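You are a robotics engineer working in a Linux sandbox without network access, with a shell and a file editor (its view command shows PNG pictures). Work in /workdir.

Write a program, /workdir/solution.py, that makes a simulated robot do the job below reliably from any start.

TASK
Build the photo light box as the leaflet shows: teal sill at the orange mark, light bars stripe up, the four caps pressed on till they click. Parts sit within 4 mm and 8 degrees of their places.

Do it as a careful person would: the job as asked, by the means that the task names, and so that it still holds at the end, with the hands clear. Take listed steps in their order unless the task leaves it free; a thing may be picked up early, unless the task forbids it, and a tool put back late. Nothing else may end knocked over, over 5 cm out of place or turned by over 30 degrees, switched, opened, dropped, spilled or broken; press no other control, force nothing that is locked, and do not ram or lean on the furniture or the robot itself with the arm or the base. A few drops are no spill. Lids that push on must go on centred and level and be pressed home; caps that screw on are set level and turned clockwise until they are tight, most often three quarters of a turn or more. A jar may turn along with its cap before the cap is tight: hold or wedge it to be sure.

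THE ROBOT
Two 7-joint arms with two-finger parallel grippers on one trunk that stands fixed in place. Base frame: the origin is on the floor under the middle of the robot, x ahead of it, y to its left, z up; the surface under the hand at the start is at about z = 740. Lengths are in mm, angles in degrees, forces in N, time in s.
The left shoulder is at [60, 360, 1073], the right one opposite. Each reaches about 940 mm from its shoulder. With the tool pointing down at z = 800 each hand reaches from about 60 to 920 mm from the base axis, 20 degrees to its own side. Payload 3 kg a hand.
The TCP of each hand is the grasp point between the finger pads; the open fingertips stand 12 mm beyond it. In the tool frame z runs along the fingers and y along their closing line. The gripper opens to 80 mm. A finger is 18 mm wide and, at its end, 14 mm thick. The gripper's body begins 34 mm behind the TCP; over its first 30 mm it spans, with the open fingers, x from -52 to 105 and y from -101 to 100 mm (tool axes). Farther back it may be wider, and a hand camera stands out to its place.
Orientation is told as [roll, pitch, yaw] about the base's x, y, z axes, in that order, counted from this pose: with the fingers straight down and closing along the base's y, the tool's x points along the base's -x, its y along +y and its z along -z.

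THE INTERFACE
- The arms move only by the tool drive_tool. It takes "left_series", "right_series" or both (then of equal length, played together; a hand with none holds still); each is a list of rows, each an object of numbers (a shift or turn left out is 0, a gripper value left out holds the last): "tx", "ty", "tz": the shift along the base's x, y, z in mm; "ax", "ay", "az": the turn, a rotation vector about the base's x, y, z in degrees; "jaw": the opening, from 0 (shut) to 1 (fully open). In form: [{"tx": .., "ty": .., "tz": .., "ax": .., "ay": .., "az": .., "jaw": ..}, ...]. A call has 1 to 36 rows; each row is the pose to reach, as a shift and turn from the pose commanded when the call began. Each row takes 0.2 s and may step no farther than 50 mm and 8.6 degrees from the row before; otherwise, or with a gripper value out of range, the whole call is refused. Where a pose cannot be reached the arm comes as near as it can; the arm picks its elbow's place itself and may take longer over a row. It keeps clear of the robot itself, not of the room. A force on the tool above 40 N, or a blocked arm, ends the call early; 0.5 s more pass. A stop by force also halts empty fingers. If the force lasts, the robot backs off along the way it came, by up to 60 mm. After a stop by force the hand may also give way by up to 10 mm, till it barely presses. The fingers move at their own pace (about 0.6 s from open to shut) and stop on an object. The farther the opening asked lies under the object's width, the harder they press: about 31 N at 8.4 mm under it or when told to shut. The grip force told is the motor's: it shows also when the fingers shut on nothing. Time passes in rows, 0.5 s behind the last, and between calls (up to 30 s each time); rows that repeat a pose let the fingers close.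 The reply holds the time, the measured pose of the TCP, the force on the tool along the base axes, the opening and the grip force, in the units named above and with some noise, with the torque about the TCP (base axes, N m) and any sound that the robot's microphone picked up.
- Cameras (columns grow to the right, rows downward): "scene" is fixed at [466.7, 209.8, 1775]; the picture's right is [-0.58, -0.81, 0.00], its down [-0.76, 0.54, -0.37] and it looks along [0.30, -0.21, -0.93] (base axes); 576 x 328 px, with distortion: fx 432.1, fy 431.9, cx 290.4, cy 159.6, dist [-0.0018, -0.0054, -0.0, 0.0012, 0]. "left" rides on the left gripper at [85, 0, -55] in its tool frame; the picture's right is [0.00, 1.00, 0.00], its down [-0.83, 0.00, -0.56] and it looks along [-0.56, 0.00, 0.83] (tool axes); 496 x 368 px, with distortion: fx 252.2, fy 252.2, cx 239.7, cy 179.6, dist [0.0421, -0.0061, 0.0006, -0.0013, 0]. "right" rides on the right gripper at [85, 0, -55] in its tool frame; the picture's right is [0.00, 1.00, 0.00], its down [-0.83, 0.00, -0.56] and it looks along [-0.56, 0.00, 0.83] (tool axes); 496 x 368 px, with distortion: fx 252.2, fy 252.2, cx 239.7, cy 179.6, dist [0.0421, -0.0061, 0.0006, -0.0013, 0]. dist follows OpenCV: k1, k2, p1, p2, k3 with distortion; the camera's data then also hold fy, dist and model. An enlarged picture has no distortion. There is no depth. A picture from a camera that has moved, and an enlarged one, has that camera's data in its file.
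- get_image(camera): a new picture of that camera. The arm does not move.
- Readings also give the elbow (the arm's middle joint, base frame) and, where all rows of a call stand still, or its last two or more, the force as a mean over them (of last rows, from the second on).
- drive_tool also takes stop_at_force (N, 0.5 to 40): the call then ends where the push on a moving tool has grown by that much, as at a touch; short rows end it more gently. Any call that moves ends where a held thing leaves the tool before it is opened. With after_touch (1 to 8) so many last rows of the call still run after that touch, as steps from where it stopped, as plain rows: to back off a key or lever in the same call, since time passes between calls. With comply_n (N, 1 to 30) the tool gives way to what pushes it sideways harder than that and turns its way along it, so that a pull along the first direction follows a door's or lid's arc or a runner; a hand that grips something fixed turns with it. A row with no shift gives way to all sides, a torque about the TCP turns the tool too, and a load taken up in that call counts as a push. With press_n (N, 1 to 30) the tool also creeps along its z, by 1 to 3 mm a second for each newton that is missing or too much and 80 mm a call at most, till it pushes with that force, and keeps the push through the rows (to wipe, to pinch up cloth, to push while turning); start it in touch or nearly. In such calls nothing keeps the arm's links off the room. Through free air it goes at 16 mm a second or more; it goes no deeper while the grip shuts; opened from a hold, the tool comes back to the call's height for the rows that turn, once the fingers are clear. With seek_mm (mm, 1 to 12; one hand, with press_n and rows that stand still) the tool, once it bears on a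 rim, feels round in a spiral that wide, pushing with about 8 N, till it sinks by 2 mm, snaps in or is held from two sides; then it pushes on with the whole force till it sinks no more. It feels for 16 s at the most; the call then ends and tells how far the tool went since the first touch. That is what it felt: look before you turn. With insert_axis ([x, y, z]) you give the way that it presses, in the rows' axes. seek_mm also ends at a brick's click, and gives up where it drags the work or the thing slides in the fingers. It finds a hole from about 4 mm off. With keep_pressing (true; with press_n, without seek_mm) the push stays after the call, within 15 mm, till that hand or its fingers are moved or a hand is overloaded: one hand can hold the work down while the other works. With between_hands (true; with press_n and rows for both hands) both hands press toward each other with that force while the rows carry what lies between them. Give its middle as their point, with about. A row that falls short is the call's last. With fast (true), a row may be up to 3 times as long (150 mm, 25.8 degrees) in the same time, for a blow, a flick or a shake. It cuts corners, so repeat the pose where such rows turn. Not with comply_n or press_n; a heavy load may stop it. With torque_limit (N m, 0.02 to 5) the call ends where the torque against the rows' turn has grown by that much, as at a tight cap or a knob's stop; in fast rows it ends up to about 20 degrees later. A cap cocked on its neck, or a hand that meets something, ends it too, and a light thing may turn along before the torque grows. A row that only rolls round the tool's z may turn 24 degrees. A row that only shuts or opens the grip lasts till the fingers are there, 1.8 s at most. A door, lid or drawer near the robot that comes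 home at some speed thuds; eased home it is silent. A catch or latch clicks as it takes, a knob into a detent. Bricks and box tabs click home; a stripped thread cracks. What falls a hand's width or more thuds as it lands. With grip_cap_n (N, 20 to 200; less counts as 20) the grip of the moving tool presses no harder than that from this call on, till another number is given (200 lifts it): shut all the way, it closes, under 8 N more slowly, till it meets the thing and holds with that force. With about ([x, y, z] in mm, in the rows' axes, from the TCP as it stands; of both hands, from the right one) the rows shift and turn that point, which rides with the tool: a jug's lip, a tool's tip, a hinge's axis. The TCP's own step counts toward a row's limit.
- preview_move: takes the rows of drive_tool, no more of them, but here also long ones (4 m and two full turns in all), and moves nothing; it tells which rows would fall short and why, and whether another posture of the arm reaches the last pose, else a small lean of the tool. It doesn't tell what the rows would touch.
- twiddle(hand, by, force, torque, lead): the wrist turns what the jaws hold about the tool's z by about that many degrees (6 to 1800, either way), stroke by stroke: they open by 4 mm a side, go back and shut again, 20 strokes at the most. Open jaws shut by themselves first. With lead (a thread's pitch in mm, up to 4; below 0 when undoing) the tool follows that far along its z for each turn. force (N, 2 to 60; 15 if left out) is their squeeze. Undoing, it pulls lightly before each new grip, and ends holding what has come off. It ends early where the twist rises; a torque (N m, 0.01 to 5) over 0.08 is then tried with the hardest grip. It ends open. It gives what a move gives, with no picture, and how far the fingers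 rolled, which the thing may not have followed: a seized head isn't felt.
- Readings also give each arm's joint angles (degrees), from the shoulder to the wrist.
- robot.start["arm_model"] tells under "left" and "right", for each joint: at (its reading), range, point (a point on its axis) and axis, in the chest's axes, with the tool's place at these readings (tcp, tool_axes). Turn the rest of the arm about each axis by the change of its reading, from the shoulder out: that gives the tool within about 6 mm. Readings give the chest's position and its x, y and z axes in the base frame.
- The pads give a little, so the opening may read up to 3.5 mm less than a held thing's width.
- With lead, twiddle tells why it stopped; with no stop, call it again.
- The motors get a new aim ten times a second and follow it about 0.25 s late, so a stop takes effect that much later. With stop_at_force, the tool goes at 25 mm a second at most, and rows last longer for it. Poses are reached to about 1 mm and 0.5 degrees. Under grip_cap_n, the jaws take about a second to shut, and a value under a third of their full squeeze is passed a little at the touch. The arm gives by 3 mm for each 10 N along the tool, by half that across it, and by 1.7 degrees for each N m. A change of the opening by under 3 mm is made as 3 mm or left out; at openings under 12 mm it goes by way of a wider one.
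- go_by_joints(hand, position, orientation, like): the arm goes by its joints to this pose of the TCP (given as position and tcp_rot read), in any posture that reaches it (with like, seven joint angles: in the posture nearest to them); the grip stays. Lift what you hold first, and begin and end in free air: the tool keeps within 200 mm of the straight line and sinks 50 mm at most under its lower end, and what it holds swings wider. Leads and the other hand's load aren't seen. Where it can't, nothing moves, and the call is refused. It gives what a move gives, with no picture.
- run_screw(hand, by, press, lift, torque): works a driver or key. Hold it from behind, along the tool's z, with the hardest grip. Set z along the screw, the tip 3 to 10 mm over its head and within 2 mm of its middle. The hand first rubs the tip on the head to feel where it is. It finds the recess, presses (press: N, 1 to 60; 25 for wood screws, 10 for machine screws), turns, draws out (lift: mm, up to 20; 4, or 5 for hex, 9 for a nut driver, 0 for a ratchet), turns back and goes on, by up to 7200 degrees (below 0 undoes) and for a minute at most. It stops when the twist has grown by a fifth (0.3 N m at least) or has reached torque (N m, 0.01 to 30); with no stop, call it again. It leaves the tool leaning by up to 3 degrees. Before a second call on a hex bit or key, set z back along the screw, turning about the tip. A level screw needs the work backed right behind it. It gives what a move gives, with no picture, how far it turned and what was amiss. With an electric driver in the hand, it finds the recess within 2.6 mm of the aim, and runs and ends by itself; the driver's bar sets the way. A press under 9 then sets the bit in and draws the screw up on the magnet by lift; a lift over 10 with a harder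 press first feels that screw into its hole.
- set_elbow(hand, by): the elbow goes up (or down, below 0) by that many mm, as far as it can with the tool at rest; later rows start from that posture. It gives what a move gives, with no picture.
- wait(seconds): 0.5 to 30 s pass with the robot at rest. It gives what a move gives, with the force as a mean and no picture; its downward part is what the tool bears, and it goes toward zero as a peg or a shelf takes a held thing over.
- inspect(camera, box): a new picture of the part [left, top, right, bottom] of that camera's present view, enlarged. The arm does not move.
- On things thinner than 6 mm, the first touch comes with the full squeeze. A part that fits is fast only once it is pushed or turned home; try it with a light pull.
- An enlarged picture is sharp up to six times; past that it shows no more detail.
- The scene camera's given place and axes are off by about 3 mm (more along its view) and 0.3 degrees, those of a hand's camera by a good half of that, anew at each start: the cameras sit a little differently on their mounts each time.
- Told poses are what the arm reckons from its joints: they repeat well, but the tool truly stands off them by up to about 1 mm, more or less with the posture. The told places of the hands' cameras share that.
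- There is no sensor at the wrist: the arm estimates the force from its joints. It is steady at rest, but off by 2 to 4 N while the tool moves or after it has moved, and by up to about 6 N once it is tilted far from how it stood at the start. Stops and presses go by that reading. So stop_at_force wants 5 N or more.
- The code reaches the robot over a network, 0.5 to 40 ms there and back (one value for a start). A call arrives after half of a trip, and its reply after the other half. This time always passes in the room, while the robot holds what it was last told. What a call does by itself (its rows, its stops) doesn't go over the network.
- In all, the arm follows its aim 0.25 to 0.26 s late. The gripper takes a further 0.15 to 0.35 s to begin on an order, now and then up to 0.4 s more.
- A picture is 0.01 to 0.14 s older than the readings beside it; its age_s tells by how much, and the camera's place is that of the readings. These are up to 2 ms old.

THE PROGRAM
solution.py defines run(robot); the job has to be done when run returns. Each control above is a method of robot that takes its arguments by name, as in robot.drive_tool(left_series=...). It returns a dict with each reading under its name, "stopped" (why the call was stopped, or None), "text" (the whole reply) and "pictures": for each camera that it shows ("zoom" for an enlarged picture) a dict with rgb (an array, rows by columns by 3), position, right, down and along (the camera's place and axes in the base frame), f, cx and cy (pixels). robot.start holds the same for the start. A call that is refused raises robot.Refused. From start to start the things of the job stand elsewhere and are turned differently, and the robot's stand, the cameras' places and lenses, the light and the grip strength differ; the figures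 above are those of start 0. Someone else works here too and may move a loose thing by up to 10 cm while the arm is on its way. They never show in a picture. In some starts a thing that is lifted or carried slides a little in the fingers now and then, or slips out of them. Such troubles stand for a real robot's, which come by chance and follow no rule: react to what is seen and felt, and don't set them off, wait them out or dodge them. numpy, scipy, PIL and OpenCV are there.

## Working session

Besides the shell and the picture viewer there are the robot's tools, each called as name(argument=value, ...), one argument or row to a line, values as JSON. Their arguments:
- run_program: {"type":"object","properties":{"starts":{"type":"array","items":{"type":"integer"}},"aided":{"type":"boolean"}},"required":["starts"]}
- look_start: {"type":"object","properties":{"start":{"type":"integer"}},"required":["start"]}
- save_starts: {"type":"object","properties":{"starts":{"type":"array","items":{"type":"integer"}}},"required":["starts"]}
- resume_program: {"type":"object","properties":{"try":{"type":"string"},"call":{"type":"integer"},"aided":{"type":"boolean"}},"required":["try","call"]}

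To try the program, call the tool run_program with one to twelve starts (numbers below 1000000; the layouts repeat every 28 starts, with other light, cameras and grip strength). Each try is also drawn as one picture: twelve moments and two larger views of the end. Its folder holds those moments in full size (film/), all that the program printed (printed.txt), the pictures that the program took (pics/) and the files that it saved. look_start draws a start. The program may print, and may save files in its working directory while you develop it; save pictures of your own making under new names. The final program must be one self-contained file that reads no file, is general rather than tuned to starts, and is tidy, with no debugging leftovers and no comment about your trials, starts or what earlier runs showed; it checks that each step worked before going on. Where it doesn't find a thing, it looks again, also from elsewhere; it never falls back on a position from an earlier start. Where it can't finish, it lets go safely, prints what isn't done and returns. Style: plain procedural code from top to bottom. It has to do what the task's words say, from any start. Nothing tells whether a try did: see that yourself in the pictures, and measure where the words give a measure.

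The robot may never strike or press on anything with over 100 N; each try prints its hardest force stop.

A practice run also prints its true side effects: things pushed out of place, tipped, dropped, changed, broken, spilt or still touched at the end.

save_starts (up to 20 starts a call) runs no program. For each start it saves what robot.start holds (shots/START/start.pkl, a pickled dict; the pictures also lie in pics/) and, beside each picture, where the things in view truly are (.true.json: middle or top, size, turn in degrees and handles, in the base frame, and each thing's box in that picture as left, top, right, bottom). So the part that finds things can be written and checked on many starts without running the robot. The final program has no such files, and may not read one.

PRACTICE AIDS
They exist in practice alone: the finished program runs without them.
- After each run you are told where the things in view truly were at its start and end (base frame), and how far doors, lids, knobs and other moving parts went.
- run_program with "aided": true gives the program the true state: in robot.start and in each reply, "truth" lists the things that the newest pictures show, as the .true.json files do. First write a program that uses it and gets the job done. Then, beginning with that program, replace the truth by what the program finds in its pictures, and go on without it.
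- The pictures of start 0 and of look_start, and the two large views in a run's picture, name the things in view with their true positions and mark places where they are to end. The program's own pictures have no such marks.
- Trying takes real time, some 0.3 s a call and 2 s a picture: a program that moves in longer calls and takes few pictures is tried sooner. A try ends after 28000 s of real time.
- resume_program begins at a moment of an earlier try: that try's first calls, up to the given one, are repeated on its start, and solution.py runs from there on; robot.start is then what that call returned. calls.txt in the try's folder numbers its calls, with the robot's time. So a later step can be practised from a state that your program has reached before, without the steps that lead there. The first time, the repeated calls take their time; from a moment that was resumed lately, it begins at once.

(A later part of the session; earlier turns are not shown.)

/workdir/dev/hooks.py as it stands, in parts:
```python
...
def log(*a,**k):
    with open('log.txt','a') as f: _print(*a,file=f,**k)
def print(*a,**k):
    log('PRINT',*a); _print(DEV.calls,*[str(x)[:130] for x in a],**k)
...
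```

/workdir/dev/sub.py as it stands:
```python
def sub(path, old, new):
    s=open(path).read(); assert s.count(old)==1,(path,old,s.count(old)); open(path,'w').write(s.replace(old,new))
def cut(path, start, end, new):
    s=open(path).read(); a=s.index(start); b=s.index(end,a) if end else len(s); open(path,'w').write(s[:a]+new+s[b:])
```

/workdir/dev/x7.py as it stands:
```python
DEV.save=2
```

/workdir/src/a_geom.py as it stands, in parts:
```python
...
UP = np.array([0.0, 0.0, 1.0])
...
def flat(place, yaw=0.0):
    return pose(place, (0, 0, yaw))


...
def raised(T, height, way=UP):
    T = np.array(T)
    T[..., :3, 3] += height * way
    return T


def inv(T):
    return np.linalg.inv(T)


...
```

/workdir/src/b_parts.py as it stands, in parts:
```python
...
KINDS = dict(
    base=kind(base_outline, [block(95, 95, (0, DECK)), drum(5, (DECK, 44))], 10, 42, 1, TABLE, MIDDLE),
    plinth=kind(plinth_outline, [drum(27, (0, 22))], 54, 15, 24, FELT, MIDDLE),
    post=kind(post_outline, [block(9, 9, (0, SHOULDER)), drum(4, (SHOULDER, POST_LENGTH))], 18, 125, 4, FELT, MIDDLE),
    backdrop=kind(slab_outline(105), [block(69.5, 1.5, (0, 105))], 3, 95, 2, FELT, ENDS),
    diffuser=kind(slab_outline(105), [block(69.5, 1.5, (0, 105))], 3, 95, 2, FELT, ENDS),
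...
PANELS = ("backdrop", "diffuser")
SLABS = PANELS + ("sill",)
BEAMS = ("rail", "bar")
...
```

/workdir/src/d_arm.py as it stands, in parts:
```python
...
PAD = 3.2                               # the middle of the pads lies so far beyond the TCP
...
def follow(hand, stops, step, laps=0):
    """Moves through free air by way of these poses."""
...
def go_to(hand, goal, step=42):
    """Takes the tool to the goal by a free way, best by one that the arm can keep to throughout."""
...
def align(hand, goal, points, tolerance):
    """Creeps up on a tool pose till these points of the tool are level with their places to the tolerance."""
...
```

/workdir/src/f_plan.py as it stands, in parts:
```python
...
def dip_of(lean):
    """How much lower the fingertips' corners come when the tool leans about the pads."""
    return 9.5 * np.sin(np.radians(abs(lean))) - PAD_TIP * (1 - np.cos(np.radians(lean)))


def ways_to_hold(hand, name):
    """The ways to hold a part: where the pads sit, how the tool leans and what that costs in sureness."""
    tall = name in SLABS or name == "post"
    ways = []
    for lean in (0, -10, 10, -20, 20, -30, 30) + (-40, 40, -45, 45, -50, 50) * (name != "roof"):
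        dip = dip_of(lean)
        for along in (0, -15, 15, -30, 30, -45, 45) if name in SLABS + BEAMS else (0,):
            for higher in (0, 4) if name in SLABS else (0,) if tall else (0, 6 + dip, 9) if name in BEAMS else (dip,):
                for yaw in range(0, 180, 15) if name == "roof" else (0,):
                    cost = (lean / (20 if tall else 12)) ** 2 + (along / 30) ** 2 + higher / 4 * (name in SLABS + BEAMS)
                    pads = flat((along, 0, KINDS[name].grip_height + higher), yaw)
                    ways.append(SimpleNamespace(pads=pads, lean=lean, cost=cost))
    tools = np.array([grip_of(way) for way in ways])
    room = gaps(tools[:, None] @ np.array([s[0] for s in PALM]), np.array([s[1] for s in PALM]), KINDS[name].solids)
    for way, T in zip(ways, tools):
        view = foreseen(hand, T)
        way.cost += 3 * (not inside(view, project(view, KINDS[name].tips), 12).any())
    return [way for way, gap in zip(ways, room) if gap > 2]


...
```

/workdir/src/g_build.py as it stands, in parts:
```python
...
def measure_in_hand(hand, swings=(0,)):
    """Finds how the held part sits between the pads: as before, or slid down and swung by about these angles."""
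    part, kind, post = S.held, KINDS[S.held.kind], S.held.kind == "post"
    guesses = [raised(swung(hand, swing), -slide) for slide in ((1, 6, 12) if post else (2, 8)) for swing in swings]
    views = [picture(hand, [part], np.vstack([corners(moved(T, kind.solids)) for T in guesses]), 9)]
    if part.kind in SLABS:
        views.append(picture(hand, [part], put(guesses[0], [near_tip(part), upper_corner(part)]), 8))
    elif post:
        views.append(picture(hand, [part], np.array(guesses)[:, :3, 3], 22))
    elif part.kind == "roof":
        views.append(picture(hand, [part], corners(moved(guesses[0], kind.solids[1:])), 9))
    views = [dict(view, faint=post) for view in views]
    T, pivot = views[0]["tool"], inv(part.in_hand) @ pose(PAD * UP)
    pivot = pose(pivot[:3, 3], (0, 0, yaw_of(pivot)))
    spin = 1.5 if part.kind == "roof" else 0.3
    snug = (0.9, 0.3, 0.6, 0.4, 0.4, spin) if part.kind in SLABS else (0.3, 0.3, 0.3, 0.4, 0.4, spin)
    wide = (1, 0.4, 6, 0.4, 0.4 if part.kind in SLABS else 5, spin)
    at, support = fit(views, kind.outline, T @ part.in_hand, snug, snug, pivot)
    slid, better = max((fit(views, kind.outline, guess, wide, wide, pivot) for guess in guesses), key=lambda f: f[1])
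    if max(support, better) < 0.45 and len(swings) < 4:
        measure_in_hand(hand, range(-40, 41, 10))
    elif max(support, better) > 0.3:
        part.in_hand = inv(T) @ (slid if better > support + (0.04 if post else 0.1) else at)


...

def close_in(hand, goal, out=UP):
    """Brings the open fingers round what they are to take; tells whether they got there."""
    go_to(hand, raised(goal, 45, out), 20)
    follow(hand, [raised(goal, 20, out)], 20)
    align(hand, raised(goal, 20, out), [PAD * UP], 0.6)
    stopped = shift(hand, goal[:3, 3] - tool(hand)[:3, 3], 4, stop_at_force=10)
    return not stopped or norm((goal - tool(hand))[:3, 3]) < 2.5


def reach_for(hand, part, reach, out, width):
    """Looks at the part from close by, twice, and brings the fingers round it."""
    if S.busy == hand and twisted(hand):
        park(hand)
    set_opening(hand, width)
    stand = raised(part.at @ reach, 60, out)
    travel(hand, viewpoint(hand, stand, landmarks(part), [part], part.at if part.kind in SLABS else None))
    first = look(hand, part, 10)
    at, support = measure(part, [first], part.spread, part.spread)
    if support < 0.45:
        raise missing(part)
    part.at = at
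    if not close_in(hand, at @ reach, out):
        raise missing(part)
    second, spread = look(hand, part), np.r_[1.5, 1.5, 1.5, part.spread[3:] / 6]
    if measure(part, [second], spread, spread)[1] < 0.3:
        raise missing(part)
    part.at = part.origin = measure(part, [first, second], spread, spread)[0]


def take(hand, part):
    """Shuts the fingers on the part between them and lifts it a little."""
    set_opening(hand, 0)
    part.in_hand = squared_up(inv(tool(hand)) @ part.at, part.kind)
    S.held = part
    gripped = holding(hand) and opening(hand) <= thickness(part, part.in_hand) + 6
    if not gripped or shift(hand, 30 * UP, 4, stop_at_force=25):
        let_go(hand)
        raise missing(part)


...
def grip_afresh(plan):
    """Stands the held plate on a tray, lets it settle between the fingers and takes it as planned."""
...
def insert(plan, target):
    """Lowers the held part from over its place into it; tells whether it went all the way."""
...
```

```bash
cd /workdir && awk '/checkpoint diffuser call 431/,/FOUND diffuser/' runs/053_start227/log.txt | cut -c1-170 | head -50;  grep -E "^4[3-8][0-9] " runs/053_start227/truth.txt | python3 -c "
import sys,re
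for l in sys.stdin: print(l[:12],re.findall(r'diffuser panel ([^;]*)',l))"; sed -n '/^46[0-9] /p;/^47[0-9] /p;/^48[0-6] /p' runs/053_start227/joints.txt | sed -E 's/\[[^]]*\]/&/g' | awk '{print $1,$2,$3,$4,$5,$6,$7,$8,$16,$17,$18,$19}'
```

```text
== checkpoint diffuser call 431 t 529.9
PLAN diffuser left 0.2 0 [ 0.  0. 95.] 0 0
  fit174 measure sup 0.52 at [815.27 252.36 748.79] d [-3.76 -2.24  0.92] [3.36 0.11 0.08]
  fit175 measure sup 0.53 at [814.32 252.21 751.21] d [ 0.14 -0.81  2.48] [-0.14  0.02  0.05]
  fit176 measure sup 0.50 at [814.98 252.53 749.69] d [-0.18 -0.23  0.91] [-0.    0.    0.11]
  fit177 measure_in_hand sup 0.82 at [816.15 250.1  779.83] d [-1.33  0.07  0.  ] [-0.31 -0.03  0.08]
  fit178 measure_in_hand sup 0.83 at [816.15 250.04 779.08] d [-1.54 -0.04  1.25] [-0.43  0.19  0.15]
  fit179 measure_in_hand sup 0.83 at [816.14 249.98 778.51] d [-1.68 -0.37  6.67] [-0.43  0.14  0.11]
  fit180 measure sup 0.64 at [ 547.97 -125.77  745.91] d [ 0.47 -0.55  0.13] [-0.1  -0.23  0.1 ]
  fit181 measure sup 0.79 at [ 695.49 -153.47  746.5 ] d [-0.36 -0.39 -0.42] [ 0.35 -0.19 -0.41]
  fit182 follow_slide sup 0.88 at [ 619.32 -139.81  917.33] d [-1.04 -0.   -0.27] [-0. -0.  0.]
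  fit183 follow_slide sup 0.89 at [ 619.65 -139.88  915.92] d [-0.7  -0.   -0.18] [-0. -0.  0.]
  fit184 follow_slide sup 0.90 at [ 619.99 -139.94  914.51] d [-0.35  0.   -0.09] [-0. -0.  0.]
  fit185 follow_slide sup 0.90 at [ 620.34 -140.01  913.1 ] d [-0.  0. -0.] [-0. -0.  0.]
  fit186 follow_slide sup 0.90 at [ 620.68 -140.08  911.69] d [ 0.35 -0.    0.09] [-0.  0.  0.]
  fit187 follow_slide sup 0.90 at [ 621.02 -140.14  910.27] d [ 0.69 -0.    0.18] [-0.  0.  0.]
  fit188 follow_slide sup 0.90 at [ 621.36 -140.21  908.86] d [1.04 0.   0.27] [-0.  0.  0.]
   lowered [-69.12   0.8  110.48  69.87   0.44 110.12] [-1.4, 0.3, 1.9]
   lowered [-69.7    0.16  90.56  69.3   -0.2   90.44] [-0.7, -1.1, 1.9]
  fit189 follow_slide sup 0.00 at [ 620.89 -139.56  862.7 ] d [ 0. -0. -0.] [0. 0. 0.]
  fit190 follow_slide sup 0.95 at [ 650.82 -145.34  867.74] d [ 0.    0.06 -0.  ] [ -0.   -17.68   0.  ]
   MISS 468
  STOP 472 stopped in row 17 (left hand): the force on the tool changed by as much as was asked
  fit191 measure sup 0.89 at [789.66 231.95 748.29] d [-1.5  -0.56  0.21] [-0.14  0.01  0.21]
  fit192 measure_in_hand sup 0.79 at [789.68 231.77 778.39] d [-0.11  0.16  0.  ] [ 0.05 -0.23  0.03]
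  fit193 measure_in_hand sup 0.79 at [789.64 231.74 777.72] d [-0.26  0.18  1.33] [-0.06  0.03  0.08]
  fit194 measure_in_hand sup 0.78 at [789.66 231.7  777.25] d [-0.36  0.17  6.86] [-0.06 -0.01  0.1 ]
PRINT Trying again: the diffuser did not go in.
  STOP 484 stopped in row 14 (left hand): the held thing left the tool
  TEXT 484 heard: thud
PRINT Trying again: the diffuser slipped out of the fingers.
== checkpoint lost diffuser call 486 t 603.3
FOUND diffuser [710.9  143.07 767.96] tilt 90 22s ('err', array([0.9 , 0.07, 0.96]), 90)
431 fit173 t ['[816.0, 250.0, 800.0] -90.0 7', '[650.0, 8.0, 824.0] -11.0 0']
435 fit174 t ['[816.0, 250.0, 800.0] -90.0 7', '[650.0, 8.0, 824.0] -11.0 0']
440 fit175 t ['[816.0, 250.0, 800.0] -90.0 7', '[650.0, 8.0, 824.0] -11.0 0']
443 fit177 t ['[813.0, 249.0, 830.0] -90.0 4', '[650.0, 8.0, 824.0] -11.0 0']
444 fit177 t ['[813.0, 249.0, 830.0] -90.0 4', '[650.0, 8.0, 824.0] -11.0 0']
449 fit180 t ['[620.0, -110.0, 962.0] -11.0 1', '[650.0, 8.0, 824.0] -11.0 0']
450 fit180 t ['[620.0, -110.0, 962.0] -11.0 1', '[650.0, 8.0, 824.0] -11.0 0']
454 fit180 t ['[591.0, -169.0, 988.0] -11.0 1', '[650.0, 8.0, 824.0] -11.0 0']
455 fit180 t ['[591.0, -169.0, 988.0] -11.0 1', '[650.0, 8.0, 824.0] -11.0 0']
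458 fit182 t ['[620.0, -140.0, 962.0] -11.0 2', '[650.0, 8.0, 824.0] -11.0 0']
466 fit189 t ['[620.0, -140.0, 908.0] -11.0 1', '[650.0, 8.0, 824.0] -11.0 0']
467 fit190 t ['[621.0, -140.0, 908.0] -11.0 1', '[650.0, 8.0, 824.0] -11.0 0']
468 fit191 t ['[621.0, -140.0, 908.0] -11.0 1', '[650.0, 8.0, 824.0] -11.0 0']
476 fit191 t ['[790.0, 231.0, 800.0] -90.0 0', '[650.0, 8.0, 824.0] -11.0 0']
479 fit192 t ['[790.0, 231.0, 831.0] -90.0 0', '[650.0, 8.0, 824.0] -11.0 0']
480 fit192 t ['[790.0, 231.0, 831.0] -90.0 0', '[650.0, 8.0, 824.0] -11.0 0']
460 drive_tool [620.9, -138.5, 986.2] [-0.5, 0.4, -11.1] [-1.4, 0.3, 1.9] 2.0
461 drive_tool [619.7, -138.9, 985.3] [-0.6, 0.4, -11.1] [-1.4, -0.5, 2.4] 2.0
462 drive_tool [620.7, -139.6, 985.9] [-0.6, 0.4, -10.6] [-0.8, -0.3, 1.8] 2.0
463 drive_tool [620.1, -138.9, 985.6] [-0.1, 0.3, -11.1] [-0.5, -1.0, 1.8] 2.0
464 drive_tool [619.8, -139.8, 985.1] [-0.1, 0.3, -11.1] [-0.5, -0.1, 2.5] 2.0
465 drive_tool [619.9, -139.7, 966.4] [-0.1, 0.3, -11.1] [-0.7, -1.1, 1.9] 2.0
469 drive_tool [620.3, -139.3, 1027.5] [-0.1, 0.3, -11.1] [-0.5, -1.4, -0.7] 2.0
471 drive_tool [790.3, 230.6, 896.8] [-0.2, 0.1, -89.1] [0.0, -0.8, 0.7] 2.0
472 drive_tool [790.5, 231.1, 860.6] [-0.1, 0.1, -89.6] [-0.3, -0.7, 2.4] 2.0
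473 drive_tool [790.5, 231.1, 860.6] [-0.1, 0.1, -89.6] [-0.6, -0.8, 2.6] 10.9
474 drive_tool [790.1, 230.0, 846.1] [-0.2, 0.1, -89.6] [-0.5, 0.1, 2.8] 10.9
475 drive_tool [790.1, 230.1, 846.2] [-0.1, 0.1, -89.6] [-0.6, 0.2, 2.8] 2.6
477 drive_tool [790.1, 230.1, 846.2] [-0.2, 0.1, -89.6] [-0.7, 0.2, 2.9] 2.6
478 drive_tool [789.9, 230.2, 876.5] [-0.1, 0.1, -89.6] [0.5, -1.4, -0.7] 2.6
481 wait [789.8, 230.2, 876.3] [-0.2, 0.1, -89.6] [0.4, -1.3, -0.7] 2.6
482 drive_tool [789.9, 230.6, 917.2] [-0.1, 0.1, -89.6] [-1.1, 0.5, -0.3] 2.6
484 drive_tool [729.7, 117.4, 1034.6] [0.2, 0.1, -62.6] [0.2, 0.6, 1.6] 0.0
485 wait [730.2, 117.6, 1034.9] [0.2, 0.1, -62.6] [-0.7, -1.2, 0.6] 0.0
486 drive_tool [729.8, 116.8, 1034.0] [0.2, 0.1, -62.6] [0.0, -0.3, 1.5] 19.1
```

```bash
cd /workdir && cat dev/slides.py | head -30; python3 - <<'E'
import glob,re,collections
c=collections.Counter(); n=collections.Counter()
for f in sorted(glob.glob('/workdir/runs/*/log.txt')):
    t=open(f).read()
    if 'FORCED' in t: continue
    for k in re.findall(r'the (\w+) slipped out',t): c[k]+=1
    for k in re.findall(r'PLAN (\w+)',t): n[k]+=1
print({k:(c[k],n[k]) for k in n})
E
```

```text
exec(open('/workdir/dev/errs.py').read().split("if __name__")[0])
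def samples(runs):
  for run in runs:
    tr=truths(run); last=None; prev=None
    for f in sorted(glob.glob(run+'/fit*.pkl')):
        n=int(f[-7:-4]); fresh=n in tr; last=tr.get(n,last)
        if not fresh: continue
        d=pickle.load(open(f,'rb'))
        if not d['kind'] or d['who']!='measure_in_hand': continue
        k=d['held'].kind; c=put(d['guess'],CZ[k]*UP)
        cand=[t for t in last if t[0]==NAME[k] and norm(t[1]-c)<25]
        yield run,n,k,d,(min(cand,key=lambda t:norm(t[1]-c)) if cand else None)
if __name__=='__main__':
  tot=0
  for run,n,k,d,t in samples(sys.argv[1:]):
    if t is None: continue
    tot+=1
    e=(t[1]-put(d['guess'],CZ[k]*UP))@d['guess'][:3,:3]
    if norm(e)>2 or abs(t[3]-tilt_of(d['guess']))>1.6: print(run[5:],n,k,'true-guess',e,'tilt',t[3],round(tilt_of(d['guess']),1),'z',round(d['guess'][2,3]))
  print(tot)
{'plinth': (2, 81), 'post': (4, 268), 'backdrop': (3, 64), 'diffuser': (3, 126), 'sill': (2, 60), 'rail': (4, 115), 'bar': (7, 114), 'cap': (3, 211), 'roof': (1, 62)}
```

```bash
cd /workdir && export OMP_NUM_THREADS=1; python3 - <<'E'
import sys; sys.path.insert(0,'dev')
from sub import *
f='src/f_plan.py'
sub(f,'''        dip = dip_of(lean)
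        for along in (0, -15, 15, -30, 30, -45, 45) if name in SLABS + BEAMS else (0,):
            for higher in (0, 4) if name in SLABS else (0,) if tall else (0, 6 + dip, 9) if name in BEAMS else (dip,):
                for yaw in range(0, 180, 15) if name == "roof" else (0,):
                    cost = (lean / (20 if tall else 12)) ** 2 + (along / 30) ** 2 + higher / 4 * (name in SLABS + BEAMS)
                    pads = flat((along, 0, KINDS[name].grip_height + higher), yaw)
                    ways.append(SimpleNamespace(pads=pads, lean=lean, cost=cost))
''','''        dip = dip_of(lean)
        levels = (0, 6 + dip, 9) if name in BEAMS else (-12, -6, 0, 4) if name in PANELS else dict(
            sill=(0, 4), post=(0,)).get(name, (dip,))
        for along, higher, yaw in product((0, -15, 15, -30, 30, -45, 45) if name in SLABS + BEAMS else (0,), levels,
                                          range(0, 180, 15) if name == "roof" else (0,)):
            cost = (lean / (20 if tall else 12)) ** 2 + (along / 30) ** 2 + (higher - levels[0]) / 4
            pads = flat((along, 0, KINDS[name].grip_height + higher), yaw)
            ways.append(SimpleNamespace(pads=pads, lean=lean, cost=cost))
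''')
f='src/g_build.py'
sub(f,'''    """Finds how the held part sits between the pads: as before, or slid down and swung by about these angles."""
''','''    """Finds how the held part sits between the pads: as before, or slid down and swung by about these angles.

    Tells whether that was clearly seen. A plate shows only its edge here, so it is not looked for at other angles.
    """
''')
sub(f,'''    if max(support, better) < 0.45 and len(swings) < 4:
        measure_in_hand(hand, range(-40, 41, 10))
    elif max(support, better) > 0.3:
        part.in_hand = inv(T) @ (slid if better > support + (0.04 if post else 0.1) else at)
''','''    if max(support, better) < 0.45 and len(swings) < 4 and part.kind not in SLABS:
        return measure_in_hand(hand, range(-40, 41, 10))
    if max(support, better) > 0.3:
        part.in_hand = inv(T) @ (slid if better > support + (0.04 if post else 0.1) else at)
    return max(support, better) > 0.5
''')
sub(f,'''    take(hand, part)
    measure_in_hand(hand)
    if part.kind in PANELS and''','''    take(hand, part)
    if not measure_in_hand(hand) and part.kind in SLABS:
        grip_afresh(plan)
    if part.kind in PANELS and''')
sub(f,'''    go_to(hand, raised(goal, 45, out), 20)
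    follow(hand, [raised(goal, 20, out)], 20)
    align(hand, raised(goal, 20, out), [PAD * UP], 0.6)
''','''    go_to(hand, raised(goal, bite + 25, out), 20)
    follow(hand, [raised(goal, bite, out)], 20)
    align(hand, raised(goal, bite, out), [PAD * UP], 0.6)
''')
sub(f,'def close_in(hand, goal, out=UP):','def close_in(hand, goal, out=UP, bite=20):')
sub(f,'''close_in(hand, at @ reach, out):''','''close_in(hand, at @ reach, out, 32 if part.kind in PANELS else 20):''')
E
cat dev/bench_plan.py | head -30; dev/build.sh dev/hooks.py dev/x7.py
```

```text
exec(open('/workdir/dev/grab_test.py').read().split("if __name__")[0])
import re,glob,os
def cases():
    out=[]
    for d in sorted(glob.glob('/workdir/runs/*/log.txt')):
        L=open(d).read().split('\n'); fresh=False
        for i,l in enumerate(L):
            if 'slipped' in l and l.startswith('PRINT'): fresh=True
            if l.startswith('FOUND') and fresh and 'err' in l:
                e=np.array([float(x) for x in re.findall(r'-?\d+\.\d*',l[l.find('array'):l.find('])')])])
                if norm(e)<5 and L[i+1].startswith('== checkpoint found'):
                    out.append((l.split()[1],os.path.dirname(d)+f'/state_{L[i+1].split()[5]}.pkl')); fresh=False
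    return out
def setup(kind,f):
    load_state(f); S.held=None
    if not any(abs(s[1][2]-145)<0.01 for s in S.furniture):
        rims = put(inv(S.bench), corners([solid for name, tray in S.trays.items() for solid in moved(tray, [block(TRAYS[name]["x"], TRAYS[name]["y"], 0)])]))
        for edge, s in zip((rims[:, 1].min(), rims[:, 1].max()), SIGNS):
            S.furniture[1:1] = moved(S.bench, [block((S.front, S.back), (edge + 170 * s, edge + 400 * s), (0, 290))])
    part=[q for q in loose(kind) if q.spread[0]==3][-1]; part.lost=False
    places=[p for p in sorted(dict(STEPS)[kind],key=lambda place:-norm((S.base.at@place)[:2,3])) if not any(norm((q.place-p)[:3,3])<1 for q in placed(kind))]
    return part,places[-1]
def tell(p): return f'drag {p.hand} by {p.by[:2].round()} open {p.opening} tilt {180-tilt_of(p.tool):.0f}' if p.action is drag else show(p)
if __name__=='__main__':
    import os
    for kind,f in cases():
        if sys.argv[1]!='all' and kind not in sys.argv[1].split(','): continue
        try: part,place=setup(kind,f)
        except Exception as e: print(f[14:],'ERR',repr(e)[:60]); continue
        t=time.time()
built
```

run_program(
  starts=[234,235,236,237,238,239,240,241,242,243],
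  aided=true,
)

```text
start 234: the program ran to its end; ended at 951 s after 796 calls; force stops 0; side effects: none; picture: runs/054_start234/film.png
truly, at the start (base frame, mm): light box base middle [690.0, 19.0, 762.0], turned -94.0 degrees; show plinth middle [563.0, 235.0, 758.0], turned 74.0 degrees; grooved post middle [844.0, 193.0, 827.0], turned -96.0 degrees; grooved post middle [838.0, -160.0, 827.0], turned -87.0 degrees; grooved post middle [774.0, 201.0, 827.0], turned -96.0 degrees; grooved post middle [768.0, -163.0, 827.0], turned -87.0 degrees; backdrop panel middle [864.0, 359.0, 800.0], turned -96.0 degrees; diffuser panel middle [809.0, 365.0, 800.0], turned -96.0 degrees; diffuser panel middle [754.0, 371.0, 800.0], turned -96.0 degrees; front sill middle [702.0, 376.0, 762.0], turned -96.0 degrees; side rail middle [652.0, 361.0, 760.0], turned -96.0 degrees; light bar middle [636.0, -282.0, 761.0], turned -87.0 degrees; side rail middle [601.0, 366.0, 760.0], turned -96.0 degrees; light bar middle [584.0, -285.0, 761.0], turned -87.0 degrees; diffuser roof middle [803.0, -319.0, 761.0], turned -87.0 degrees; corner cap middle [703.0, -211.0, 755.0], turned -22.0 degrees
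truly, at the end (base frame, mm): light box base middle [648.0, 1.0, 762.0], turned -105.0 degrees; show plinth middle [648.0, 1.0, 783.0], turned 30.0 degrees; grooved post middle [596.0, 93.0, 825.0], turned -105.0 degrees; grooved post middle [556.0, -51.0, 825.0], turned -15.0 degrees; grooved post middle [740.0, 53.0, 825.0], turned -105.0 degrees; grooved post middle [701.0, -91.0, 825.0], turned -105.0 degrees; backdrop panel middle [721.0, -18.0, 824.0], turned 75.0 degrees; diffuser panel middle [629.0, -72.0, 824.0], turned 165.0 degrees; diffuser panel middle [669.0, 74.0, 824.0], turned 165.0 degrees; front sill middle [576.0, 21.0, 786.0], turned 75.0 degrees; side rail middle [629.0, -72.0, 882.0], turned 165.0 degrees; light bar middle [576.0, 21.0, 891.0], turned -105.0 degrees; side rail middle [668.0, 74.0, 882.0], turned 164.0 degrees; light bar middle [720.0, -19.0, 891.0], turned -105.0 degrees; diffuser roof middle [647.0, 1.0, 894.0], turned -105.0 degrees; corner cap middle [701.0, -91.0, 903.0], turned -27.0 degrees
86 Trying again: the base is not where it was.
792 The light box is built.

start 235: the program ran to its end; ended at 1116 s after 929 calls; force stops 0; side effects: none; picture: runs/054_start235/film.png
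truly, at the start (base frame, mm): light box base middle [753.0, -151.0, 762.0], turned -92.0 degrees; show plinth middle [575.0, 65.0, 757.0], turned 37.0 degrees; grooved post middle [862.0, 34.0, 827.0], turned -94.0 degrees; grooved post middle [861.0, -305.0, 827.0], turned -90.0 degrees; grooved post middle [792.0, 39.0, 827.0], turned -94.0 degrees; grooved post middle [791.0, -305.0, 827.0], turned -90.0 degrees; backdrop panel middle [877.0, 200.0, 800.0], turned -94.0 degrees; diffuser panel middle [822.0, 204.0, 800.0], turned -94.0 degrees; diffuser panel middle [767.0, 209.0, 800.0], turned -94.0 degrees; front sill middle [715.0, 213.0, 762.0], turned -94.0 degrees; side rail middle [666.0, 195.0, 760.0], turned -94.0 degrees; light bar middle [653.0, -418.0, 761.0], turned -90.0 degrees; side rail middle [614.0, 200.0, 760.0], turned -94.0 degrees; light bar middle [601.0, -418.0, 761.0], turned -90.0 degrees; diffuser roof middle [818.0, -462.0, 761.0], turned -90.0 degrees; corner cap middle [708.0, -318.0, 755.0], turned -90.0 degrees
truly, at the end (base frame, mm): light box base middle [655.0, -92.0, 762.0], turned -87.0 degrees; show plinth middle [656.0, -92.0, 783.0], turned 41.0 degrees; grooved post middle [577.0, -21.0, 825.0], turned -87.0 degrees; grooved post middle [726.0, -13.0, 825.0], turned -87.0 degrees; grooved post middle [585.0, -171.0, 826.0], turned -177.0 degrees; grooved post middle [734.0, -163.0, 826.0], turned -87.0 degrees; backdrop panel middle [731.0, -88.0, 824.0], turned -87.0 degrees; diffuser panel middle [660.0, -167.0, 824.0], turned 3.0 degrees; diffuser panel middle [652.0, -17.0, 824.0], turned 3.0 degrees; front sill middle [581.0, -97.0, 786.0], turned -86.0 degrees; side rail middle [651.0, -17.0, 882.0],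 turned 3.0 degrees; light bar middle [580.0, -97.0, 891.0], turned 93.0 degrees; side rail middle [660.0, -167.0, 882.0], turned -177.0 degrees; light bar middle [730.0, -88.0, 891.0], turned 93.0 degrees; diffuser roof middle [656.0, -92.0, 894.0], turned -87.0 degrees; corner cap middle [577.0, -21.0, 903.0], turned -28.0 degrees
300 Trying again: the diffuser is not where it was.
521 Trying again: the rail slipped out of the fingers.
841 Trying again: the roof is not where it was.
924 The light box is built.

start 236: the program ran to its end; ended at 1060 s after 857 calls; force stops 0; side effects: none; picture: runs/054_start236/film.png
truly, at the start (base frame, mm): light box base middle [749.0, 10.0, 762.0], turned -87.0 degrees; show plinth middle [650.0, 228.0, 759.0], turned 52.0 degrees; grooved post middle [840.0, 195.0, 827.0], turned -99.0 degrees; grooved post middle [842.0, -159.0, 827.0], turned -86.0 degrees; grooved post middle [771.0, 206.0, 827.0], turned -99.0 degrees; grooved post middle [772.0, -164.0, 827.0], turned -86.0 degrees; backdrop panel middle [868.0, 360.0, 800.0], turned -99.0 degrees; diffuser panel middle [813.0, 368.0, 800.0], turned -99.0 degrees; diffuser panel middle [759.0, 377.0, 800.0], turned -99.0 degrees; front sill middle [707.0, 385.0, 762.0], turned -99.0 degrees; side rail middle [657.0, 371.0, 760.0], turned -99.0 degrees; light bar middle [641.0, -284.0, 761.0], turned -86.0 degrees; side rail middle [605.0, 379.0, 760.0], turned -99.0 degrees; light bar middle [589.0, -288.0, 761.0], turned -86.0 degrees; diffuser roof middle [809.0, -319.0, 761.0], turned -86.0 degrees; corner cap middle [792.0, -200.0, 755.0], turned 19.0 degrees
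truly, at the end (base frame, mm): light box base middle [652.0, 1.0, 762.0], turned -83.0 degrees; show plinth middle [652.0, 2.0, 783.0], turned 49.0 degrees; grooved post middle [587.0, -82.0, 825.0], turned -173.0 degrees; grooved post middle [568.0, 67.0, 826.0], turned -83.0 degrees; grooved post middle [736.0, -64.0, 825.0], turned -83.0 degrees; backdrop panel middle [726.0, 11.0, 824.0], turned 97.0 degrees; diffuser panel middle [643.0, 76.0, 824.0], turned -173.0 degrees; diffuser panel middle [662.0, -72.0, 824.0], turned -173.0 degrees; front sill middle [578.0, -8.0, 786.0], turned 97.0 degrees; side rail middle [642.0, 75.0, 882.0], turned -173.0 degrees; light bar middle [726.0, 11.0, 891.0], turned -83.0 degrees; side rail middle [662.0, -74.0, 882.0], turned -173.0 degrees; light bar middle [577.0, -8.0, 891.0], turned -83.0 degrees; diffuser roof middle [651.0, 1.0, 894.0], turned -83.0 degrees; corner cap middle [569.0, 67.0, 903.0], turned -12.0 degrees; corner cap middle [735.0, -64.0, 903.0], turned -75.0 degrees
458 Trying again: the rail slipped out of the fingers.
544 Trying again: the bar slipped out of the fingers.
853 The light box is built.

start 237: the program ran to its end; ended at 980 s after 835 calls; force stops 0; side effects: none; picture: runs/054_start237/film.png
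truly, at the start (base frame, mm): light box base middle [689.0, -89.0, 762.0], turned -97.0 degrees; show plinth middle [719.0, 116.0, 759.0], turned -158.0 degrees; grooved post middle [849.0, 67.0, 827.0], turned -90.0 degrees; grooved post middle [832.0, -265.0, 827.0], turned -88.0 degrees; grooved post middle [779.0, 67.0, 827.0], turned -90.0 degrees; grooved post middle [762.0, -267.0, 827.0], turned -88.0 degrees; backdrop panel middle [851.0, 234.0, 800.0], turned -90.0 degrees; diffuser panel middle [796.0, 234.0, 800.0], turned -90.0 degrees; diffuser panel middle [741.0, 234.0, 800.0], turned -90.0 degrees; front sill middle [689.0, 234.0, 762.0], turned -90.0 degrees; side rail middle [641.0, 213.0, 760.0], turned -90.0 degrees; light bar middle [628.0, -384.0, 761.0], turned -88.0 degrees; side rail middle [589.0, 213.0, 760.0], turned -90.0 degrees; light bar middle [576.0, -386.0, 761.0], turned -88.0 degrees; diffuser roof middle [795.0, -423.0, 761.0], turned -88.0 degrees; corner cap middle [714.0, -277.0, 755.0], turned -159.0 degrees
truly, at the end (base frame, mm): light box base middle [639.0, -79.0, 762.0], turned -100.0 degrees; show plinth middle [639.0, -80.0, 783.0], turned -107.0 degrees; grooved post middle [553.0, -140.0, 826.0], turned -100.0 degrees; grooved post middle [700.0, -166.0, 826.0], turned -100.0 degrees; grooved post middle [578.0, 7.0, 825.0], turned -100.0 degrees; grooved post middle [726.0, -18.0, 825.0], turned -10.0 degrees; backdrop panel middle [714.0, -92.0, 824.0], turned -100.0 degrees; diffuser panel middle [627.0, -154.0, 824.0], turned -10.0 degrees; diffuser panel middle [653.0, -6.0, 824.0], turned -10.0 degrees; front sill middle [565.0, -66.0, 786.0], turned -100.0 degrees; side rail middle [626.0, -154.0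, 882.0], turned -10.0 degrees; light bar middle [565.0, -67.0, 891.0], turned 80.0 degrees; side rail middle [652.0, -6.0, 882.0], turned -10.0 degrees; light bar middle [713.0, -93.0, 891.0], turned 81.0 degrees; diffuser roof middle [640.0, -79.0, 894.0], turned -100.0 degrees; corner cap middle [553.0, -140.0, 903.0], turned -167.0 degrees
749 Trying again: the roof is not where it was.
831 The light box is built.

start 238: the program ran to its end; ended at 956 s after 788 calls; force stops 0; side effects: none; picture: runs/054_start238/film.png
truly, at the start (base frame, mm): light box base middle [717.0, -42.0, 762.0], turned -82.0 degrees; show plinth middle [678.0, 171.0, 759.0], turned 21.0 degrees; grooved post middle [842.0, 144.0, 827.0], turned -97.0 degrees; grooved post middle [834.0, -207.0, 827.0], turned -85.0 degrees; grooved post middle [773.0, 153.0, 827.0], turned -97.0 degrees; grooved post middle [764.0, -212.0, 827.0], turned -85.0 degrees; backdrop panel middle [865.0, 310.0, 800.0], turned -97.0 degrees; diffuser panel middle [810.0, 317.0, 800.0], turned -97.0 degrees; diffuser panel middle [756.0, 323.0, 800.0], turned -97.0 degrees; front sill middle [704.0, 330.0, 762.0], turned -97.0 degrees; side rail middle [654.0, 315.0, 760.0], turned -97.0 degrees; light bar middle [636.0, -336.0, 761.0], turned -85.0 degrees; side rail middle [602.0, 321.0, 760.0], turned -97.0 degrees; light bar middle [584.0, -340.0, 761.0], turned -85.0 degrees; diffuser roof middle [804.0, -367.0, 761.0], turned -85.0 degrees; corner cap middle [675.0, -222.0, 755.0], turned -91.0 degrees
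truly, at the end (base frame, mm): light box base middle [649.0, -2.0, 762.0], turned -81.0 degrees; show plinth middle [649.0, -3.0, 783.0], turned -7.0 degrees; grooved post middle [563.0, 60.0, 826.0], turned -81.0 degrees; grooved post middle [587.0, -88.0, 826.0], turned -81.0 degrees; grooved post middle [735.0, -64.0, 825.0], turned -81.0 degrees; backdrop panel middle [723.0, 11.0, 824.0], turned 99.0 degrees; diffuser panel middle [637.0, 72.0, 824.0], turned -170.0 degrees; diffuser panel middle [661.0, -76.0, 824.0], turned -171.0 degrees; front sill middle [575.0, -14.0, 786.0], turned 99.0 degrees; side rail middle [637.0, 72.0, 882.0], turned -171.0 degrees; light bar middle [575.0, -14.0, 891.0], turned 99.0 degrees; side rail middle [661.0, -76.0, 882.0], turned -171.0 degrees; light bar middle [722.0, 10.0, 891.0], turned 99.0 degrees; diffuser roof middle [649.0, -3.0, 894.0], turned -80.0 degrees; corner cap middle [587.0, -89.0, 903.0], turned -73.0 degrees; corner cap middle [563.0, 60.0, 903.0], turned 160.0 degrees
784 The light box is built.

start 239: the program ran to its end; ended at 961 s after 790 calls; force stops 0; side effects: none; picture: runs/054_start239/film.png
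truly, at the start (base frame, mm): light box base middle [714.0, -84.0, 762.0], turned -83.0 degrees; show plinth middle [725.0, 87.0, 759.0], turned 84.0 degrees; grooved post middle [850.0, 76.0, 827.0], turned -95.0 degrees; grooved post middle [855.0, -248.0, 827.0], turned -90.0 degrees; grooved post middle [781.0, 82.0, 827.0], turned -95.0 degrees; grooved post middle [785.0, -248.0, 827.0], turned -90.0 degrees; backdrop panel middle [868.0, 242.0, 800.0], turned -95.0 degrees; diffuser panel middle [814.0, 247.0, 800.0], turned -95.0 degrees; diffuser panel middle [759.0, 252.0, 800.0], turned -95.0 degrees; front sill middle [707.0, 257.0, 762.0], turned -95.0 degrees; side rail middle [657.0, 241.0, 760.0], turned -95.0 degrees; light bar middle [647.0, -360.0, 761.0], turned -90.0 degrees; side rail middle [605.0, 246.0, 760.0], turned -95.0 degrees; light bar middle [595.0, -360.0, 761.0], turned -90.0 degrees; diffuser roof middle [812.0, -405.0, 761.0], turned -90.0 degrees; corner cap middle [729.0, -292.0, 755.0], turned -57.0 degrees
truly, at the end (base frame, mm): light box base middle [657.0, -67.0, 762.0], turned -83.0 degrees; show plinth middle [657.0, -67.0, 783.0], turned 105.0 degrees; grooved post middle [573.0, -1.0, 826.0], turned -83.0 degrees; grooved post middle [592.0, -151.0, 825.0], turned -83.0 degrees; grooved post middle [741.0, -132.0, 825.0], turned -83.0 degrees; backdrop panel middle [732.0, -57.0, 824.0], turned -83.0 degrees; diffuser panel middle [666.0, -142.0, 824.0], turned 7.0 degrees; diffuser panel middle [648.0, 7.0, 824.0], turned 7.0 degrees; front sill middle [582.0, -76.0, 786.0], turned -83.0 degrees; side rail middle [648.0, 7.0, 882.0], turned 7.0 degrees; light bar middle [582.0, -76.0, 891.0], turned 97.0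 degrees; side rail middle [666.0, -141.0, 882.0], turned 7.0 degrees; light bar middle [731.0, -58.0, 891.0], turned 97.0 degrees; diffuser roof middle [656.0, -67.0, 894.0], turned -83.0 degrees; corner cap middle [741.0, -132.0, 903.0], turned -39.0 degrees; corner cap middle [592.0, -151.0, 903.0], turned -36.0 degrees
88 Trying again: the base is not where it was.
785 The light box is built.

start 240: the program ran to its end; ended at 929 s after 772 calls; force stops 0; side effects: none; picture: runs/054_start240/film.png
truly, at the start (base frame, mm): light box base middle [744.0, -142.0, 762.0], turned -100.0 degrees; show plinth middle [703.0, 56.0, 759.0], turned -97.0 degrees; grooved post middle [850.0, 27.0, 827.0], turned -97.0 degrees; grooved post middle [855.0, -298.0, 827.0], turned -90.0 degrees; grooved post middle [781.0, 35.0, 827.0], turned -97.0 degrees; grooved post middle [785.0, -298.0, 827.0], turned -90.0 degrees; backdrop panel middle [872.0, 192.0, 800.0], turned -97.0 degrees; diffuser panel middle [817.0, 199.0, 800.0], turned -97.0 degrees; diffuser panel middle [763.0, 205.0, 800.0], turned -97.0 degrees; front sill middle [711.0, 211.0, 762.0], turned -97.0 degrees; side rail middle [661.0, 196.0, 760.0], turned -97.0 degrees; light bar middle [647.0, -410.0, 761.0], turned -90.0 degrees; side rail middle [609.0, 202.0, 760.0], turned -97.0 degrees; light bar middle [595.0, -410.0, 761.0], turned -90.0 degrees; diffuser roof middle [812.0, -455.0, 761.0], turned -90.0 degrees; corner cap middle [746.0, -321.0, 755.0], turned -61.0 degrees
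truly, at the end (base frame, mm): light box base middle [648.0, -91.0, 762.0], turned -105.0 degrees; show plinth middle [648.0, -91.0, 783.0], turned -80.0 degrees; grooved post middle [556.0, -144.0, 826.0], turned -105.0 degrees; grooved post middle [701.0, -182.0, 825.0], turned -105.0 degrees; grooved post middle [595.0, 1.0, 825.0], turned -105.0 degrees; grooved post middle [740.0, -37.0, 825.0], turned -15.0 degrees; backdrop panel middle [720.0, -111.0, 824.0], turned -105.0 degrees; diffuser panel middle [628.0, -163.0, 824.0], turned -15.0 degrees; diffuser panel middle [667.0, -18.0, 824.0], turned -15.0 degrees; front sill middle [576.0, -71.0, 786.0], turned -105.0 degrees; side rail middle [628.0, -163.0, 882.0], turned -15.0 degrees; light bar middle [576.0, -71.0, 891.0], turned 75.0 degrees; side rail middle [667.0, -18.0, 882.0], turned -15.0 degrees; light bar middle [720.0, -110.0, 891.0], turned 75.0 degrees; diffuser roof middle [648.0, -91.0, 894.0], turned -104.0 degrees; corner cap middle [701.0, -182.0, 903.0], turned -61.0 degrees
768 The light box is built.

start 241: the program ran to its end; ended at 1016 s after 848 calls; force stops 0; side effects: none; picture: runs/054_start241/film.png
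truly, at the start (base frame, mm): light box base middle [672.0, -95.0, 762.0], turned 99.0 degrees; show plinth middle [568.0, 94.0, 758.0], turned 155.0 degrees; grooved post middle [852.0, 74.0, 827.0], turned -92.0 degrees; grooved post middle [848.0, -265.0, 827.0], turned -87.0 degrees; grooved post middle [782.0, 76.0, 827.0], turned -92.0 degrees; grooved post middle [778.0, -268.0, 827.0], turned -87.0 degrees; backdrop panel middle [860.0, 241.0, 800.0], turned -92.0 degrees; diffuser panel middle [805.0, 243.0, 800.0], turned -92.0 degrees; diffuser panel middle [750.0, 244.0, 800.0], turned -92.0 degrees; front sill middle [698.0, 246.0, 762.0], turned -92.0 degrees; side rail middle [649.0, 227.0, 760.0], turned -92.0 degrees; light bar middle [647.0, -388.0, 761.0], turned -87.0 degrees; side rail middle [597.0, 228.0, 760.0], turned -92.0 degrees; light bar middle [595.0, -391.0, 761.0], turned -87.0 degrees; diffuser roof middle [804.0, -469.0, 758.0], turned -85.0 degrees; corner cap middle [696.0, -285.0, 755.0], turned -87.0 degrees
truly, at the end (base frame, mm): light box base middle [657.0, -78.0, 762.0], turned 100.0 degrees; grooved post middle [570.0, -17.0, 825.0], turned -170.0 degrees; grooved post middle [718.0, 9.0, 825.0], turned -80.0 degrees; grooved post middle [597.0, -165.0, 825.0], turned -170.0 degrees; grooved post middle [744.0, -138.0, 825.0], turned -80.0 degrees; backdrop panel middle [584.0, -92.0, 824.0], turned -80.0 degrees; diffuser panel middle [671.0, -152.0, 824.0], turned 10.0 degrees; diffuser panel middle [645.0, -4.0, 824.0], turned 10.0 degrees; front sill middle [731.0, -64.0, 786.0], turned -80.0 degrees; side rail middle [644.0, -4.0, 882.0], turned 10.0 degrees; light bar middle [583.0, -91.0, 891.0], turned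 100.0 degrees; side rail middle [671.0, -152.0, 882.0], turned -170.0 degrees; light bar middle [731.0, -64.0, 891.0], turned 100.0 degrees; diffuser roof middle [657.0, -78.0, 894.0], turned -79.0 degrees; corner cap middle [718.0, 9.0, 903.0], turned -127.0 degrees; corner cap middle [744.0, -138.0, 903.0], turned -61.0 degrees
758 Trying again: the roof slipped out of the fingers.
844 The light box is built.

start 242: the program ran to its end; ended at 917 s after 755 calls; force stops 0; side effects: none; picture: runs/054_start242/film.png
truly, at the start (base frame, mm): light box base middle [740.0, 8.0, 762.0], turned -87.0 degrees; show plinth middle [748.0, 177.0, 759.0], turned -90.0 degrees; grooved post middle [898.0, 165.0, 827.0], turned -90.0 degrees; grooved post middle [886.0, -158.0, 827.0], turned -85.0 degrees; grooved post middle [828.0, 165.0, 827.0], turned -90.0 degrees; grooved post middle [816.0, -164.0, 827.0], turned -85.0 degrees; backdrop panel middle [899.0, 332.0, 800.0], turned -90.0 degrees; diffuser panel middle [844.0, 332.0, 800.0], turned -90.0 degrees; diffuser panel middle [789.0, 332.0, 800.0], turned -90.0 degrees; front sill middle [737.0, 332.0, 762.0], turned -90.0 degrees; side rail middle [689.0, 310.0, 760.0], turned -90.0 degrees; light bar middle [688.0, -286.0, 761.0], turned -85.0 degrees; side rail middle [637.0, 310.0, 760.0], turned -90.0 degrees; light bar middle [636.0, -291.0, 761.0], turned -85.0 degrees; diffuser roof middle [858.0, -384.0, 758.0], turned 102.0 degrees; corner cap middle [775.0, -177.0, 755.0], turned -101.0 degrees
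truly, at the end (base frame, mm): light box base middle [680.0, 16.0, 762.0], turned -84.0 degrees; show plinth middle [680.0, 16.0, 783.0], turned -48.0 degrees; grooved post middle [598.0, 83.0, 826.0], turned -84.0 degrees; grooved post middle [613.0, -66.0, 826.0], turned -84.0 degrees; grooved post middle [762.0, -51.0, 825.0], turned -84.0 degrees; backdrop panel middle [755.0, 24.0, 824.0], turned -84.0 degrees; diffuser panel middle [673.0, 91.0, 824.0], turned 6.0 degrees; diffuser panel middle [687.0, -59.0, 824.0], turned 6.0 degrees; front sill middle [605.0, 9.0, 786.0], turned -84.0 degrees; side rail middle [673.0, 91.0, 882.0], turned 5.0 degrees; light bar middle [605.0, 8.0, 891.0], turned -85.0 degrees; side rail middle [687.0, -59.0, 882.0], turned 6.0 degrees; light bar middle [755.0, 23.0, 891.0], turned -84.0 degrees; diffuser roof middle [680.0, 17.0, 894.0], turned 95.0 degrees; corner cap middle [747.0, 98.0, 903.0], turned -9.0 degrees; corner cap middle [762.0, -51.0, 903.0], turned 157.0 degrees
751 The light box is built.

start 243: the program ran to its end; ended at 993 s after 812 calls; force stops 0; side effects: none; picture: runs/054_start243/film.png
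truly, at the start (base frame, mm): light box base middle [707.0, -42.0, 762.0], turned -95.0 degrees; show plinth middle [714.0, 172.0, 759.0], turned 91.0 degrees; grooved post middle [855.0, 118.0, 827.0], turned -90.0 degrees; grooved post middle [857.0, -205.0, 827.0], turned -90.0 degrees; grooved post middle [785.0, 118.0, 827.0], turned -90.0 degrees; grooved post middle [787.0, -205.0, 827.0], turned -90.0 degrees; backdrop panel middle [857.0, 285.0, 800.0], turned -90.0 degrees; diffuser panel middle [802.0, 285.0, 800.0], turned -90.0 degrees; diffuser panel middle [747.0, 285.0, 800.0], turned -90.0 degrees; front sill middle [695.0, 285.0, 762.0], turned -90.0 degrees; side rail middle [647.0, 264.0, 760.0], turned -90.0 degrees; light bar middle [649.0, -317.0, 761.0], turned -90.0 degrees; side rail middle [595.0, 264.0, 760.0], turned -90.0 degrees; light bar middle [597.0, -317.0, 761.0], turned -90.0 degrees; diffuser roof middle [818.0, -433.0, 758.0], turned -75.0 degrees; corner cap middle [749.0, -234.0, 755.0], turned 60.0 degrees
truly, at the end (base frame, mm): light box base middle [658.0, -27.0, 762.0], turned -98.0 degrees; show plinth middle [658.0, -28.0, 783.0], turned 139.0 degrees; grooved post middle [574.0, -91.0, 826.0], turned -98.0 degrees; grooved post middle [594.0, 57.0, 825.0], turned -8.0 degrees; grooved post middle [743.0, 37.0, 825.0], turned -98.0 degrees; grooved post middle [723.0, -112.0, 825.0], turned -98.0 degrees; backdrop panel middle [733.0, -38.0, 824.0], turned -98.0 degrees; diffuser panel middle [649.0, -101.0, 824.0], turned -8.0 degrees; diffuser panel middle [669.0, 47.0, 824.0], turned -8.0 degrees; front sill middle [584.0, -17.0, 786.0], turned -98.0 degrees; side rail middle [649.0, -101.0, 882.0],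 turned -8.0 degrees; light bar middle [584.0, -17.0, 891.0], turned -97.0 degrees; side rail middle [669.0, 47.0, 882.0], turned -8.0 degrees; light bar middle [733.0, -38.0, 891.0], turned -98.0 degrees; diffuser roof middle [659.0, -26.0, 894.0], turned -98.0 degrees; corner cap middle [574.0, -91.0, 903.0], turned 93.0 degrees
132 Trying again: the post slipped out of the fingers.
808 The light box is built.
```

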